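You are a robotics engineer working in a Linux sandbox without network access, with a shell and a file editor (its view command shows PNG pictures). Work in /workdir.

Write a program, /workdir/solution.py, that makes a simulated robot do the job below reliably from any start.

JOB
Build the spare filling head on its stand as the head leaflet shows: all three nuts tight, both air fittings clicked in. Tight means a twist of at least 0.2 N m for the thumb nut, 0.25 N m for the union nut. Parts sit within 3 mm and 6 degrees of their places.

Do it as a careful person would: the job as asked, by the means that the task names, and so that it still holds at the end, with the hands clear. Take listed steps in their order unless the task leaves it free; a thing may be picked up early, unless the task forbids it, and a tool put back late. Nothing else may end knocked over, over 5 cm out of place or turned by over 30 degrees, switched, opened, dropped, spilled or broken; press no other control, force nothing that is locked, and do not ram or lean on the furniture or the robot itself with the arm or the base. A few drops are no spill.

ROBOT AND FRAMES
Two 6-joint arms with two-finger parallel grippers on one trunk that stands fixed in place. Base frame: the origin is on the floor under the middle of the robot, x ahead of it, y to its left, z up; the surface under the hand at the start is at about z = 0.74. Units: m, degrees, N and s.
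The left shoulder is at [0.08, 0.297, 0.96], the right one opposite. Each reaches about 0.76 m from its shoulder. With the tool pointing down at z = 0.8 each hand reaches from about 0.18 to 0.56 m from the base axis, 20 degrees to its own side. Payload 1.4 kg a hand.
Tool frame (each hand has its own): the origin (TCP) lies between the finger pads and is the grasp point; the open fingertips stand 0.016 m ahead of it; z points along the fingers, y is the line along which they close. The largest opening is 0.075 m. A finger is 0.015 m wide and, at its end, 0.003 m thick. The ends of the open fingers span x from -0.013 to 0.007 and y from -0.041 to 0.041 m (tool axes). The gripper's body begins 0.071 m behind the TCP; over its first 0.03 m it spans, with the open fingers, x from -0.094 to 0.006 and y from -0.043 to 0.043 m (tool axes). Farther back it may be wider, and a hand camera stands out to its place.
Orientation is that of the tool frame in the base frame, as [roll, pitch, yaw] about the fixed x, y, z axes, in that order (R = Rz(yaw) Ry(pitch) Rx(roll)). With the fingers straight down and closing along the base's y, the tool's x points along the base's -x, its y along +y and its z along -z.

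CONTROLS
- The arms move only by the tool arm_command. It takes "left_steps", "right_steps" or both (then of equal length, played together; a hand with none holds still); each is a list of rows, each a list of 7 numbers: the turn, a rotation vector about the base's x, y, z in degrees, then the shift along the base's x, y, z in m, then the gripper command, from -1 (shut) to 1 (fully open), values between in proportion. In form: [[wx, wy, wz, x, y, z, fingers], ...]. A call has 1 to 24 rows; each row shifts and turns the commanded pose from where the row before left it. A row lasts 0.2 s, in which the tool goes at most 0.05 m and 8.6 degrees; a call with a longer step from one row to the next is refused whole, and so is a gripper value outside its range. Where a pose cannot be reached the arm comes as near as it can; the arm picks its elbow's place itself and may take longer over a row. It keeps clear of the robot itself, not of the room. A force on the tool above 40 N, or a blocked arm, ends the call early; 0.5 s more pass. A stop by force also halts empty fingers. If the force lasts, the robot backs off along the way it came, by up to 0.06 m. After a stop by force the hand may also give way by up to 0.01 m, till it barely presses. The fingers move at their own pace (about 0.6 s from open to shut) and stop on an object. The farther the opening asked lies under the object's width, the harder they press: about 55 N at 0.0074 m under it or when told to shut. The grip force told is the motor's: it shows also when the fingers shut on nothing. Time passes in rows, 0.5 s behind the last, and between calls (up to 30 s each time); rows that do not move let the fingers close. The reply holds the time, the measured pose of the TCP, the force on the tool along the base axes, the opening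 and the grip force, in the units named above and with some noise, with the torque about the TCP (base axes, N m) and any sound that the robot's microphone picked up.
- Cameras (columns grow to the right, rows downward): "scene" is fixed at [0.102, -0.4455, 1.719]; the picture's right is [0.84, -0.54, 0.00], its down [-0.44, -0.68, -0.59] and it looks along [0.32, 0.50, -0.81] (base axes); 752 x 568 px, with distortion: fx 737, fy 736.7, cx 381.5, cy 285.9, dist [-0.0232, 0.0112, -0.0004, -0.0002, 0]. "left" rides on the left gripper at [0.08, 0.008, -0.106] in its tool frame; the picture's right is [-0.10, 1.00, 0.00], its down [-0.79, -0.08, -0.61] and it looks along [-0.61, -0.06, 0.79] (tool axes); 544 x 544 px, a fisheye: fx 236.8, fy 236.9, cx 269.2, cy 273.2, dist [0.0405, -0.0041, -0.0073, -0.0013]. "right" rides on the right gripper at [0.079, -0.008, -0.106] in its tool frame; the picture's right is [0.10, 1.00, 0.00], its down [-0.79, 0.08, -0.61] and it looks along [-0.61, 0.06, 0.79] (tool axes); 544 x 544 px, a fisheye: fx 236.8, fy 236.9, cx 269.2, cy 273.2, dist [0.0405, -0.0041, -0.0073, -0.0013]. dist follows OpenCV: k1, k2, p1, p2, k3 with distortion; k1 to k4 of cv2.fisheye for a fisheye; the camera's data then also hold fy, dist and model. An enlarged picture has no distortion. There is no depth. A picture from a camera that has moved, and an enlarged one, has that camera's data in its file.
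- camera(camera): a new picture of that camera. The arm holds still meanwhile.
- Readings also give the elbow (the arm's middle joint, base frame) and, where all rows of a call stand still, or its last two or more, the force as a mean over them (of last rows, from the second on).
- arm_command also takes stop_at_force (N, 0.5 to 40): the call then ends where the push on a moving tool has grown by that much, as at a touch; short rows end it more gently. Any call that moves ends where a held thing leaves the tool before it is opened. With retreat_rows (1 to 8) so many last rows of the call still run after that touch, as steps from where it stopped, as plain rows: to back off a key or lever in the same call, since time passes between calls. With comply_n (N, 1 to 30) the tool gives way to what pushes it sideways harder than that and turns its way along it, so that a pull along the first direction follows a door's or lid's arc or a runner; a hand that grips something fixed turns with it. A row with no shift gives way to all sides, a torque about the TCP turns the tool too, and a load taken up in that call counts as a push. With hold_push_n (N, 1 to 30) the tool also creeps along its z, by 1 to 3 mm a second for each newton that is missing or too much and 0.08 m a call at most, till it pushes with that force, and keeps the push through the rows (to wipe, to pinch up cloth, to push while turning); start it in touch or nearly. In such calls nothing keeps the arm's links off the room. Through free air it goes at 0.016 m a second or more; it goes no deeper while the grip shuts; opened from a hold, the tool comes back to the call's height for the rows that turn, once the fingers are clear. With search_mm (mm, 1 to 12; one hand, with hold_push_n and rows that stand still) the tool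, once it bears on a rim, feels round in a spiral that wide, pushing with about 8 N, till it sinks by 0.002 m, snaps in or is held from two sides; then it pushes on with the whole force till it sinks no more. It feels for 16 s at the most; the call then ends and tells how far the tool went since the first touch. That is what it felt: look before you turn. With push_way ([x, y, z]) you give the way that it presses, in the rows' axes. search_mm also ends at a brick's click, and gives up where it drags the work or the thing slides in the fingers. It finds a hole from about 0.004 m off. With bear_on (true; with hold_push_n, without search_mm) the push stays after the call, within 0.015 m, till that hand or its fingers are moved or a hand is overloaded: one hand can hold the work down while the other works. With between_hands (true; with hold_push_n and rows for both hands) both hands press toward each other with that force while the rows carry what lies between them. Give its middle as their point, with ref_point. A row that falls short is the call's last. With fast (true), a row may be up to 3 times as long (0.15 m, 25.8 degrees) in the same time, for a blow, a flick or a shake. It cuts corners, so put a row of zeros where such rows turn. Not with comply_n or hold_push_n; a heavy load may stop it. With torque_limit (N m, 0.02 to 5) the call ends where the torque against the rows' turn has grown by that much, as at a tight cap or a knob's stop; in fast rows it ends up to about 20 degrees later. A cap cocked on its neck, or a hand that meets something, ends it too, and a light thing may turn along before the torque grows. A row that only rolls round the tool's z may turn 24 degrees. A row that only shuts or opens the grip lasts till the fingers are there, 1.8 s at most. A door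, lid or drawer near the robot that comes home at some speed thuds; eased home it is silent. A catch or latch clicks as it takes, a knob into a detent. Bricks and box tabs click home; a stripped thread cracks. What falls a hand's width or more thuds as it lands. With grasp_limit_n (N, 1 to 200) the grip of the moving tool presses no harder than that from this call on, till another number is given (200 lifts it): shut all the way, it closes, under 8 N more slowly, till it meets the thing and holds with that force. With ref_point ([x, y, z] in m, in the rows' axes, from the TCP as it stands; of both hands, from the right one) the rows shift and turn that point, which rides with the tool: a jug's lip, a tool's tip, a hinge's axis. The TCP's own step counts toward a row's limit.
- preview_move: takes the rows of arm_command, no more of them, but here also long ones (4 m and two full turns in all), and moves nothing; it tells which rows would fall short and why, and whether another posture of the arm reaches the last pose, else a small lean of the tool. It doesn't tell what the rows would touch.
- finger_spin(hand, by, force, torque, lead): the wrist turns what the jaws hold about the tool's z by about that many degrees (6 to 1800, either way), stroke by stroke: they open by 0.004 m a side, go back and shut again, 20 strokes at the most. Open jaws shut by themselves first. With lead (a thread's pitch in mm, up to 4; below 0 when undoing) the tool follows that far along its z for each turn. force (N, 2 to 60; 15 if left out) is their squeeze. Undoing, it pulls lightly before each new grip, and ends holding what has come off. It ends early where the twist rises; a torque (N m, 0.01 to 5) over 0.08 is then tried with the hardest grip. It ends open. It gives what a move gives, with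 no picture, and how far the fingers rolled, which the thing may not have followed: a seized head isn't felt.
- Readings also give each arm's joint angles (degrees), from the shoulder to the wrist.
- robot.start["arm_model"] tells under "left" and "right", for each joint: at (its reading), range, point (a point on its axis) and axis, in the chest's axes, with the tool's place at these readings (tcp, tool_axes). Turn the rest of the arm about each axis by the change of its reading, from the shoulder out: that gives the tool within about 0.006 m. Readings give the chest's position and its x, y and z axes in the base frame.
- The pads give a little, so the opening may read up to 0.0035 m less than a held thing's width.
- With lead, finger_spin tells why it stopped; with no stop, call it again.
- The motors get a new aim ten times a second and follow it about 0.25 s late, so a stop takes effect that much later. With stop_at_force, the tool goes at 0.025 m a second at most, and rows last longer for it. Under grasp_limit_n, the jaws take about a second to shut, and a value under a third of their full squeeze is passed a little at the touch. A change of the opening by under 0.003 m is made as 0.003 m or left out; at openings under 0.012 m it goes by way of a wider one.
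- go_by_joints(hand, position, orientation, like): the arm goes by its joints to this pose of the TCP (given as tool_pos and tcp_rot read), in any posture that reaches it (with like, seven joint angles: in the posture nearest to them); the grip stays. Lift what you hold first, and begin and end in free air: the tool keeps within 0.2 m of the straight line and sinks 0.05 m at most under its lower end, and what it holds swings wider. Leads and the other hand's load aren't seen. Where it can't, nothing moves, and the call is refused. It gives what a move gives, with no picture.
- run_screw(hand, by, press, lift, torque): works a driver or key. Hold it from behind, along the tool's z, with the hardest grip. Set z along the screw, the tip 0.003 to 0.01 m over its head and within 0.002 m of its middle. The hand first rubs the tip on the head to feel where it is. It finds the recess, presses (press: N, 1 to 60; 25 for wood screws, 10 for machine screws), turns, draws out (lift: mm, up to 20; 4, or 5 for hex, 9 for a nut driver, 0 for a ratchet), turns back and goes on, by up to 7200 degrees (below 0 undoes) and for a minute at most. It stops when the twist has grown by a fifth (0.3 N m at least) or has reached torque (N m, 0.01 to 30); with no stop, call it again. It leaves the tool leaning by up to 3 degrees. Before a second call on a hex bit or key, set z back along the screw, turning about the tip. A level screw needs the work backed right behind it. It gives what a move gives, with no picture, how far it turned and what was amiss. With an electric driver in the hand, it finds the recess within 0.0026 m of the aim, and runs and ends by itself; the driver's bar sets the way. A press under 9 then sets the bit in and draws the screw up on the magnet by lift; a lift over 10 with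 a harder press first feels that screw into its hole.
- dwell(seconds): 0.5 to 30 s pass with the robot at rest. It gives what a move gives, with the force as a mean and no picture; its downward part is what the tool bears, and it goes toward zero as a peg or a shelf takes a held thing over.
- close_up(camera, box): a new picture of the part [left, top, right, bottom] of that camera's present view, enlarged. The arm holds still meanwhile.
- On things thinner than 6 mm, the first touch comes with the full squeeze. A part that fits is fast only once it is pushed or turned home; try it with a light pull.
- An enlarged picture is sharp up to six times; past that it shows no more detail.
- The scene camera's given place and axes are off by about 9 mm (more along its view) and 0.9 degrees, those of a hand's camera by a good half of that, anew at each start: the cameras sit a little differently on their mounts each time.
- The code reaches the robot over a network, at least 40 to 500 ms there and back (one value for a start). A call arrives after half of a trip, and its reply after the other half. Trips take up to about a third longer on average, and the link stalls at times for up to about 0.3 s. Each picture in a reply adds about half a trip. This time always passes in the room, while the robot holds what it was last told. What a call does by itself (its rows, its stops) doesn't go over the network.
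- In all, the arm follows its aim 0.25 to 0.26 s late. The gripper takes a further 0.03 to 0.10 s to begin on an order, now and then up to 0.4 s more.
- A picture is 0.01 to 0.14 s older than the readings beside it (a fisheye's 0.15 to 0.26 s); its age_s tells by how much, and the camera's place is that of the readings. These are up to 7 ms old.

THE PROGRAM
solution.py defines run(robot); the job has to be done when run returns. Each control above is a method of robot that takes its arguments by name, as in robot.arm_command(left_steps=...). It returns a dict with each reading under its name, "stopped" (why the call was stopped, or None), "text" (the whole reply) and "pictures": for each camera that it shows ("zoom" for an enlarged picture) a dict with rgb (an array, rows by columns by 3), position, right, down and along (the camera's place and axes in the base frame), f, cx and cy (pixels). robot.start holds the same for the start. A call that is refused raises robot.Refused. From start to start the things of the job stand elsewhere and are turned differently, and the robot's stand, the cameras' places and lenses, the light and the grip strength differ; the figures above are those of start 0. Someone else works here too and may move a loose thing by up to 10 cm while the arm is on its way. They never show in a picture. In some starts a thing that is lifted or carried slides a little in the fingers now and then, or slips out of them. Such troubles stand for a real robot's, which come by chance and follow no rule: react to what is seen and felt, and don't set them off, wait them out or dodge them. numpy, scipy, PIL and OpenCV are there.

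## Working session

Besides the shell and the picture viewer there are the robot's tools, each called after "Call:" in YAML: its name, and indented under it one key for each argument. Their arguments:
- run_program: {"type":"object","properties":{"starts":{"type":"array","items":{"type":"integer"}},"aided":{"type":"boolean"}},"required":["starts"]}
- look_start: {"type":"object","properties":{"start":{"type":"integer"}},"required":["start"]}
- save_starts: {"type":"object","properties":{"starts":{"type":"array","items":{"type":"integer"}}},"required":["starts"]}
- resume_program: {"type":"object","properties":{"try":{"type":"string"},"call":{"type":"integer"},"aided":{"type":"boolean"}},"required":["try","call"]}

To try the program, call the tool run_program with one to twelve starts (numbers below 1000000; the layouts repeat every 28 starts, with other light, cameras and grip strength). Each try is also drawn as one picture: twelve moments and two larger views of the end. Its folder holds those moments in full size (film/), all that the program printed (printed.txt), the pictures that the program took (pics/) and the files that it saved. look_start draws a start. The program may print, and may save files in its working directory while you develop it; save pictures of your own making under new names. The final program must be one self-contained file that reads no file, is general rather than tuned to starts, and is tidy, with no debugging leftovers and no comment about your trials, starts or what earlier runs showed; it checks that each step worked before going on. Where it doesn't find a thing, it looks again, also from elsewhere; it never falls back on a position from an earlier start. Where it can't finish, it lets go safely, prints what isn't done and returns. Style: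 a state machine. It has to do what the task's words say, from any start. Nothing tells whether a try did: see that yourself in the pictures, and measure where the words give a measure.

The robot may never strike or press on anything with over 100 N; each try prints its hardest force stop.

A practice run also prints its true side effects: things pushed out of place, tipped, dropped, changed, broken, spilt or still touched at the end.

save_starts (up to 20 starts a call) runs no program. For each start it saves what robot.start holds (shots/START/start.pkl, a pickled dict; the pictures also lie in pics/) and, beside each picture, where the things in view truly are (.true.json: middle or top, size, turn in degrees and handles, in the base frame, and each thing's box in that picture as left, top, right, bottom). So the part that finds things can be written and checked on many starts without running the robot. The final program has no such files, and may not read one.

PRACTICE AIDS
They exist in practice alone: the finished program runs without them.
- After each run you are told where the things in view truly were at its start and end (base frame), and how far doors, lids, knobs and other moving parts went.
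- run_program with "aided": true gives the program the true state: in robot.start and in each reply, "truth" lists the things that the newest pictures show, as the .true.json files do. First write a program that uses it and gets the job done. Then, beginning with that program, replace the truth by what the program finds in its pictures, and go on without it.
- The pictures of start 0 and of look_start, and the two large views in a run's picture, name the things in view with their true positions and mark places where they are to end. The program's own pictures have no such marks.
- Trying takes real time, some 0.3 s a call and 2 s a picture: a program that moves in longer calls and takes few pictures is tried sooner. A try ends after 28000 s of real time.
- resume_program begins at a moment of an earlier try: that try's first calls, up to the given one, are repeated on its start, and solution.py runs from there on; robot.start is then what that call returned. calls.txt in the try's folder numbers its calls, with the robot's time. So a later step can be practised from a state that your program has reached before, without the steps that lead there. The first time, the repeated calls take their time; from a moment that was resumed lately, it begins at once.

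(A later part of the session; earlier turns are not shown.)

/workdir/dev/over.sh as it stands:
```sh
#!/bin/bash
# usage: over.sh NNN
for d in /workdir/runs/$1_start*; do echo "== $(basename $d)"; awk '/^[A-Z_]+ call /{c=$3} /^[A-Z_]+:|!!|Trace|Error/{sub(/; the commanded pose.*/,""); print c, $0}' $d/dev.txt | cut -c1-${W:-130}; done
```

Call:
run_program:
  starts: [20,21,22,23,24,25,26,27]
  aided: false

```text
start 20: the program ran to its end; ended at 2721 s after 1326 calls; force stops 0; side effects: none; picture: runs/044_start20/film.png
truly, at the start (base frame, m): drip dish middle [0.437, -0.264, 0.749], turned 109.0 degrees; buffer middle [0.432, 0.125, 0.746], turned 8.0 degrees; buffer middle [0.448, 0.407, 0.746], turned -50.0 degrees; carrier plate middle [0.295, -0.088, 0.748], turned 90.0 degrees; valve body middle [0.353, -0.376, 0.779], turned -32.0 degrees; nozzle liner middle [0.502, 0.081, 0.799], turned 66.0 degrees; valve stem middle [0.501, 0.419, 0.754], turned 12.0 degrees; valve spring middle [0.578, -0.23, 0.753], turned 31.0 degrees; valve gasket middle [0.355, -0.27, 0.75], turned -90.0 degrees; air cylinder middle [0.542, -0.331, 0.764], turned 153.0 degrees; cap gripper middle [0.496, 0.196, 0.78], turned -83.0 degrees; photo eye middle [0.416, 0.183, 0.748], turned -173.0 degrees; thumb nut middle [0.404, 0.078, 0.75], turned 68.0 degrees; thumb nut middle [0.575, 0.11, 0.75], turned -122.0 degrees; union nut middle [0.423, -0.081, 0.757], turned 75.0 degrees; blue air fitting middle [0.398, 0.375, 0.748], turned 75.0 degrees
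truly, at the end (base frame, m): drip dish middle [0.515, -0.015, 0.757], turned 89.0 degrees; carrier plate middle [0.514, 0.019, 0.838], turned -90.0 degrees; valve body middle [0.514, -0.016, 0.824], turned 89.0 degrees; air cylinder middle [0.514, -0.016, 0.893], turned -176.0 degrees; cap gripper middle [0.515, 0.055, 0.822], turned -90.0 degrees; photo eye middle [0.515, 0.099, 0.843], turned -72.0 degrees; thumb nut middle [0.515, 0.135, 0.85], turned 86.0 degrees; thumb nut middle [0.515, -0.095, 0.85], turned 178.0 degrees; union nut middle [0.514, -0.016, 0.871], turned 77.0 degrees; blue air fitting middle [0.514, -0.016, 0.923], turned -135.0 degrees; black air fitting middle [0.515, 0.055, 0.868], turned -161.0 degrees; tap plunger middle [0.375, -0.565, 0.758], turned -90.0 degrees; tap body middle [0.375, -0.637, 0.774], turned 0.0 degrees
done 17 troubles 0 cpu 224 MB 391

start 21: the program ran to its end; ended at 2701 s after 1427 calls; force stops 0; side effects: none; picture: runs/044_start21/film.png
truly, at the start (base frame, m): drip dish middle [0.68, -0.34, 0.749], turned -9.0 degrees; buffer middle [0.667, 0.321, 0.746], turned 5.0 degrees; buffer middle [0.506, -0.257, 0.746], turned -53.0 degrees; carrier plate middle [0.316, 0.03, 0.748], turned -93.0 degrees; valve body middle [0.646, -0.45, 0.779], turned -164.0 degrees; nozzle liner middle [0.523, 0.172, 0.791], turned 37.0 degrees; valve stem middle [0.623, 0.001, 0.789], turned 67.0 degrees; valve spring middle [0.618, -0.21, 0.753], turned -112.0 degrees; valve gasket middle [0.355, -0.27, 0.75], turned -90.0 degrees; air cylinder middle [0.483, -0.191, 0.764], turned 43.0 degrees; cap gripper middle [0.32, 0.241, 0.78], turned -169.0 degrees; photo eye middle [0.638, 0.279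, 0.763], turned 153.0 degrees; thumb nut middle [0.422, -0.324, 0.75], turned -55.0 degrees; thumb nut middle [0.417, -0.396, 0.75], turned -101.0 degrees; union nut middle [0.413, 0.066, 0.757], turned -56.0 degrees; blue air fitting middle [0.463, 0.363, 0.748], turned -5.0 degrees
truly, at the end (base frame, m): drip dish middle [0.514, -0.015, 0.757], turned 90.0 degrees; buffer middle [0.515, -0.096, 0.824], turned -26.0 degrees; buffer middle [0.515, 0.135, 0.824], turned 4.0 degrees; carrier plate middle [0.515, 0.02, 0.838], turned -90.0 degrees; valve body middle [0.515, -0.015, 0.824], turned -91.0 degrees; nozzle liner middle [0.515, -0.015, 0.824], turned 47.0 degrees; air cylinder middle [0.515, -0.015, 0.893], turned 55.0 degrees; cap gripper middle [0.516, 0.056, 0.822], turned -90.0 degrees; photo eye middle [0.516, 0.1, 0.843], turned 101.0 degrees; thumb nut middle [0.515, -0.095, 0.85], turned -27.0 degrees; thumb nut middle [0.515, 0.135, 0.85], turned -31.0 degrees; union nut middle [0.515, -0.015, 0.871], turned -100.0 degrees; blue air fitting middle [0.515, -0.015, 0.923], turned -137.0 degrees; black air fitting middle [0.516, 0.056, 0.868], turned -31.0 degrees; tap plunger middle [0.375, -0.565, 0.758], turned -90.0 degrees; tap body middle [0.375, -0.637, 0.774], turned 0.0 degrees
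done 17 troubles 3 cpu 295 MB 431

start 22: the program ran to its end; ended at 3297 s after 2051 calls; force stops 4, the hardest at 51 N; side effects: none; picture: runs/044_start22/film.png
truly, at the start (base frame, m): drip dish middle [0.639, -0.338, 0.749], turned -135.0 degrees; buffer middle [0.531, 0.09, 0.746], turned 176.0 degrees; buffer middle [0.251, 0.252, 0.746], turned 85.0 degrees; carrier plate middle [0.304, -0.011, 0.748], turned 89.0 degrees; valve body middle [0.283, -0.38, 0.779], turned -20.0 degrees; nozzle liner middle [0.585, 0.363, 0.791], turned 115.0 degrees; valve stem middle [0.537, -0.038, 0.789], turned -128.0 degrees; valve spring middle [0.384, 0.079, 0.753], turned 12.0 degrees; valve gasket middle [0.305, -0.27, 0.75], turned -90.0 degrees; air cylinder middle [0.531, -0.293, 0.764], turned 18.0 degrees; cap gripper middle [0.265, 0.394, 0.78], turned 36.0 degrees; photo eye middle [0.261, 0.294, 0.763], turned 3.0 degrees; thumb nut middle [0.378, 0.192, 0.75], turned 36.0 degrees; thumb nut middle [0.346, -0.207, 0.75], turned 169.0 degrees; union nut middle [0.399, -0.361, 0.757], turned -85.0 degrees; blue air fitting middle [0.426, 0.362, 0.748], turned -26.0 degrees
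truly, at the end (base frame, m): drip dish middle [0.464, -0.014, 0.757], turned -90.0 degrees; carrier plate middle [0.465, 0.02, 0.838], turned -90.0 degrees; valve body middle [0.465, -0.015, 0.824], turned 89.0 degrees; air cylinder middle [0.464, -0.015, 0.893], turned -13.0 degrees; cap gripper middle [0.465, 0.056, 0.822], turned -90.0 degrees; photo eye middle [0.465, 0.101, 0.843], turned -19.0 degrees; thumb nut middle [0.465, 0.135, 0.85], turned 8.0 degrees; thumb nut middle [0.465, -0.095, 0.85], turned 177.0 degrees; union nut middle [0.465, -0.015, 0.871], turned -55.0 degrees; blue air fitting middle [0.464, -0.015, 0.923], turned 99.0 degrees; black air fitting middle [0.465, 0.056, 0.868], turned -150.0 degrees; tap plunger middle [0.325, -0.565, 0.758], turned -90.0 degrees; tap body middle [0.325, -0.637, 0.774], turned 0.0 degrees; tap plunger middle [0.395, -0.565, 0.758], turned -90.0 degrees; tap body middle [0.395, -0.637, 0.774], turned 0.0 degrees
done 17 troubles 24 cpu 528 MB 405

start 23: the program ran to its end; ended at 2667 s after 1365 calls; force stops 0; side effects: none; picture: runs/044_start23/film.png
truly, at the start (base frame, m): drip dish middle [0.579, -0.41, 0.749], turned -64.0 degrees; buffer middle [0.291, 0.347, 0.746], turned -48.0 degrees; buffer middle [0.412, 0.395, 0.746], turned -179.0 degrees; carrier plate middle [0.311, 0.022, 0.748], turned -86.0 degrees; valve body middle [0.505, -0.179, 0.779], turned -42.0 degrees; nozzle liner middle [0.41, 0.154, 0.791], turned -29.0 degrees; valve stem middle [0.608, -0.048, 0.789], turned -47.0 degrees; valve spring middle [0.596, -0.313, 0.753], turned 24.0 degrees; valve gasket middle [0.351, -0.268, 0.75], turned -94.0 degrees; air cylinder middle [0.343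, -0.196, 0.764], turned -176.0 degrees; cap gripper middle [0.514, 0.388, 0.78], turned -59.0 degrees; photo eye middle [0.605, 0.052, 0.763], turned 141.0 degrees; thumb nut middle [0.418, -0.163, 0.75], turned 75.0 degrees; thumb nut middle [0.405, 0.032, 0.75], turned 59.0 degrees; union nut middle [0.407, -0.403, 0.757], turned 151.0 degrees; blue air fitting middle [0.536, 0.058, 0.756], turned 54.0 degrees
truly, at the end (base frame, m): drip dish middle [0.515, -0.015, 0.757], turned -91.0 degrees; buffer middle [0.515, -0.096, 0.824], turned -157.0 degrees; carrier plate middle [0.515, 0.02, 0.838], turned -90.0 degrees; valve body middle [0.515, -0.015, 0.824], turned -91.0 degrees; air cylinder middle [0.515, -0.015, 0.893], turned -175.0 degrees; cap gripper middle [0.516, 0.055, 0.822], turned -90.0 degrees; photo eye middle [0.516, 0.099, 0.843], turned 113.0 degrees; thumb nut middle [0.515, -0.095, 0.85], turned 83.0 degrees; thumb nut middle [0.515, 0.135, 0.85], turned 85.0 degrees; union nut middle [0.515, -0.015, 0.871], turned -171.0 degrees; blue air fitting middle [0.515, -0.015, 0.923], turned -136.0 degrees; black air fitting middle [0.516, 0.055, 0.868], turned 147.0 degrees; tap plunger middle [0.375, -0.565, 0.758], turned -90.0 degrees; tap body middle [0.375, -0.637, 0.774], turned 0.0 degrees
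done 17 troubles 1 cpu 277 MB 389

start 24: the program ran to its end; ended at 1801 s after 1023 calls; force stops 0; side effects: none; picture: runs/044_start24/film.png
truly, at the start (base frame, m): drip dish middle [0.482, -0.49, 0.749], turned 74.0 degrees; buffer middle [0.379, 0.273, 0.746], turned 154.0 degrees; buffer middle [0.669, 0.348, 0.746], turned -146.0 degrees; carrier plate middle [0.375, -0.027, 0.748], turned -77.0 degrees; valve body middle [0.502, -0.2, 0.779], turned -104.0 degrees; nozzle liner middle [0.734, 0.309, 0.791], turned 171.0 degrees; valve stem middle [0.519, 0.361, 0.789], turned -114.0 degrees; valve spring middle [0.674, -0.422, 0.753], turned 148.0 degrees; valve gasket middle [0.403, -0.32, 0.75], turned -93.0 degrees; air cylinder middle [0.352, -0.212, 0.764], turned 10.0 degrees; cap gripper middle [0.633, 0.009, 0.78], turned 117.0 degrees; photo eye middle [0.564, 0.13, 0.763], turned 77.0 degrees; thumb nut middle [0.478, 0.064, 0.75], turned 91.0 degrees; thumb nut middle [0.455, -0.392, 0.75], turned -70.0 degrees; union nut middle [0.642, -0.34, 0.757], turned -146.0 degrees; blue air fitting middle [0.379, 0.246, 0.748], turned -48.0 degrees
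truly, at the end (base frame, m): drip dish middle [0.482, -0.49, 0.749], turned 74.0 degrees; buffer middle [0.379, 0.273, 0.746], turned 154.0 degrees; buffer middle [0.566, 0.085, 0.824], turned -156.0 degrees; carrier plate middle [0.375, -0.027, 0.748], turned -77.0 degrees; valve body middle [0.502, -0.2, 0.779], turned -104.0 degrees; nozzle liner middle [0.734, 0.309, 0.791], turned 171.0 degrees; valve stem middle [0.396, -0.42, 0.789], turned 76.0 degrees; valve spring middle [0.674, -0.422, 0.753], turned 148.0 degrees; valve gasket middle [0.403, -0.32, 0.75], turned -93.0 degrees; air cylinder middle [0.352, -0.212, 0.764], turned 10.0 degrees; cap gripper middle [0.633, 0.009, 0.78], turned 117.0 degrees; photo eye middle [0.447, 0.069, 0.749], turned 12.0 degrees; thumb nut middle [0.408, 0.025, 0.75], turned 148.0 degrees; thumb nut middle [0.455, -0.392, 0.75], turned -70.0 degrees; union nut middle [0.642, -0.34, 0.757], turned -146.0 degrees; blue air fitting middle [0.379, 0.246, 0.748], turned -48.0 degrees
done 1 troubles 40 cpu 368 MB 304

start 25: the program ran to its end; ended at 2340 s after 1402 calls; force stops 0; side effects: none; picture: runs/044_start25/film.png
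truly, at the start (base frame, m): drip dish middle [0.396, -0.125, 0.749], turned 172.0 degrees; buffer middle [0.359, -0.009, 0.746], turned 75.0 degrees; buffer middle [0.538, 0.222, 0.746], turned -118.0 degrees; carrier plate middle [0.25, 0.124, 0.748], turned -88.0 degrees; valve body middle [0.296, -0.283, 0.779], turned 111.0 degrees; nozzle liner middle [0.417, 0.155, 0.799], turned 58.0 degrees; valve stem middle [0.35, 0.479, 0.789], turned -95.0 degrees; valve spring middle [0.517, -0.293, 0.753], turned -42.0 degrees; valve gasket middle [0.307, -0.168, 0.75], turned -89.0 degrees; air cylinder middle [0.586, -0.106, 0.764], turned -88.0 degrees; cap gripper middle [0.525, 0.28, 0.78], turned 75.0 degrees; photo eye middle [0.338, 0.22, 0.763], turned 37.0 degrees; thumb nut middle [0.412, -0.036, 0.75], turned 65.0 degrees; thumb nut middle [0.328, 0.092, 0.75], turned 138.0 degrees; union nut middle [0.51, -0.088, 0.757], turned 103.0 degrees; blue air fitting middle [0.236, 0.343, 0.748], turned -117.0 degrees
truly, at the end (base frame, m): drip dish middle [0.464, 0.084, 0.757], turned -90.0 degrees; carrier plate middle [0.465, 0.12, 0.838], turned -90.0 degrees; valve body middle [0.465, 0.085, 0.824], turned 89.0 degrees; nozzle liner middle [0.465, 0.085, 0.824], turned 40.0 degrees; air cylinder middle [0.465, 0.085, 0.893], turned -59.0 degrees; cap gripper middle [0.466, 0.156, 0.822], turned 90.0 degrees; photo eye middle [0.466, 0.2, 0.843], turned 0.0 degrees; thumb nut middle [0.465, 0.005, 0.85], turned -2.0 degrees; thumb nut middle [0.465, 0.235, 0.85], turned 166.0 degrees; union nut middle [0.465, 0.085, 0.871], turned 97.0 degrees; blue air fitting middle [0.465, 0.085, 0.923], turned 154.0 degrees; black air fitting middle [0.466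, 0.156, 0.868], turned -168.0 degrees; tap plunger middle [0.325, -0.465, 0.758], turned -90.0 degrees; tap body middle [0.325, -0.537, 0.774], turned 0.0 degrees; tap plunger middle [0.395, -0.465, 0.758], turned -90.0 degrees; tap body middle [0.395, -0.537, 0.774], turned 0.0 degrees
done 17 troubles 5 cpu 316 MB 395

start 26: the program ran to its end; ended at 2304 s after 1320 calls; force stops 0; side effects: none; picture: runs/044_start26/film.png
truly, at the start (base frame, m): drip dish middle [0.42, -0.301, 0.749], turned 9.0 degrees; buffer middle [0.346, 0.483, 0.746], turned 178.0 degrees; buffer middle [0.636, 0.464, 0.746], turned 70.0 degrees; carrier plate middle [0.351, 0.12, 0.748], turned -87.0 degrees; valve body middle [0.514, -0.047, 0.779], turned -109.0 degrees; nozzle liner middle [0.418, 0.48, 0.791], turned -46.0 degrees; valve stem middle [0.581, 0.192, 0.789], turned 68.0 degrees; valve spring middle [0.393, -0.232, 0.753], turned 54.0 degrees; valve gasket middle [0.355, -0.17, 0.75], turned -90.0 degrees; air cylinder middle [0.612, -0.18, 0.764], turned -107.0 degrees; cap gripper middle [0.502, 0.495, 0.78], turned -45.0 degrees; photo eye middle [0.419, 0.175, 0.763], turned 124.0 degrees; thumb nut middle [0.456, 0.058, 0.75], turned 18.0 degrees; thumb nut middle [0.602, 0.108, 0.75], turned -140.0 degrees; union nut middle [0.451, -0.154, 0.757], turned 154.0 degrees; blue air fitting middle [0.361, 0.298, 0.748], turned 153.0 degrees
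truly, at the end (base frame, m): drip dish middle [0.514, 0.085, 0.757], turned 90.0 degrees; buffer middle [0.515, 0.005, 0.824], turned 124.0 degrees; buffer middle [0.516, 0.234, 0.824], turned 59.0 degrees; carrier plate middle [0.515, 0.119, 0.838], turned -90.0 degrees; valve body middle [0.515, 0.084, 0.824], turned -91.0 degrees; nozzle liner middle [0.515, 0.084, 0.824], turned -105.0 degrees; air cylinder middle [0.515, 0.084, 0.893], turned -74.0 degrees; cap gripper middle [0.516, 0.156, 0.822], turned -90.0 degrees; photo eye middle [0.515, 0.199, 0.843], turned 86.0 degrees; thumb nut middle [0.515, 0.235, 0.85], turned 27.0 degrees; thumb nut middle [0.515, 0.005, 0.85], turned -166.0 degrees; union nut middle [0.515, 0.084, 0.871], turned 155.0 degrees; blue air fitting middle [0.515, 0.084, 0.923], turned 90.0 degrees; black air fitting middle [0.516, 0.156, 0.868], turned -159.0 degrees; tap plunger middle [0.375, -0.465, 0.758], turned -90.0 degrees; tap body middle [0.375, -0.537, 0.774], turned 0.0 degrees
done 17 troubles 2 cpu 305 MB 383

start 27: the program ran to its end; ended at 2104 s after 1231 calls; force stops 0; side effects: none; picture: runs/044_start27/film.png
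truly, at the start (base frame, m): drip dish middle [0.685, -0.239, 0.749], turned -160.0 degrees; buffer middle [0.296, 0.367, 0.746], turned 8.0 degrees; buffer middle [0.401, 0.18, 0.746], turned -156.0 degrees; carrier plate middle [0.311, 0.105, 0.748], turned -92.0 degrees; valve body middle [0.51, -0.075, 0.779], turned 106.0 degrees; nozzle liner middle [0.498, 0.096, 0.799], turned -62.0 degrees; valve stem middle [0.288, 0.291, 0.789], turned 39.0 degrees; valve spring middle [0.385, 0.033, 0.753], turned -26.0 degrees; valve gasket middle [0.357, -0.171, 0.75], turned -86.0 degrees; air cylinder middle [0.571, -0.331, 0.764], turned 71.0 degrees; cap gripper middle [0.431, 0.494, 0.78], turned -127.0 degrees; photo eye middle [0.284, 0.458, 0.763], turned -148.0 degrees; thumb nut middle [0.425, -0.113, 0.75], turned -130.0 degrees; thumb nut middle [0.524, -0.224, 0.75], turned -50.0 degrees; union nut middle [0.439, -0.289, 0.757], turned 171.0 degrees; blue air fitting middle [0.595, 0.301, 0.748], turned 66.0 degrees
truly, at the end (base frame, m): drip dish middle [0.514, 0.085, 0.757], turned -90.0 degrees; carrier plate middle [0.515, 0.12, 0.838], turned -90.0 degrees; valve body middle [0.515, 0.085, 0.824], turned 89.0 degrees; air cylinder middle [0.515, 0.085, 0.893], turned 116.0 degrees; cap gripper middle [0.515, 0.156, 0.822], turned 90.0 degrees; photo eye middle [0.515, 0.199, 0.843], turned 92.0 degrees; thumb nut middle [0.515, 0.235, 0.85], turned -89.0 degrees; thumb nut middle [0.515, 0.005, 0.85], turned -26.0 degrees; union nut middle [0.515, 0.085, 0.871], turned 179.0 degrees; blue air fitting middle [0.515, 0.085, 0.923], turned -166.0 degrees; black air fitting middle [0.515, 0.156, 0.868], turned 176.0 degrees; tap plunger middle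 [0.375, -0.465, 0.758], turned -90.0 degrees; tap body middle [0.375, -0.537, 0.774], turned 0.0 degrees; tap plunger middle [0.445, -0.465, 0.758], turned -90.0 degrees
done 17 troubles 0 cpu 227 MB 374
```

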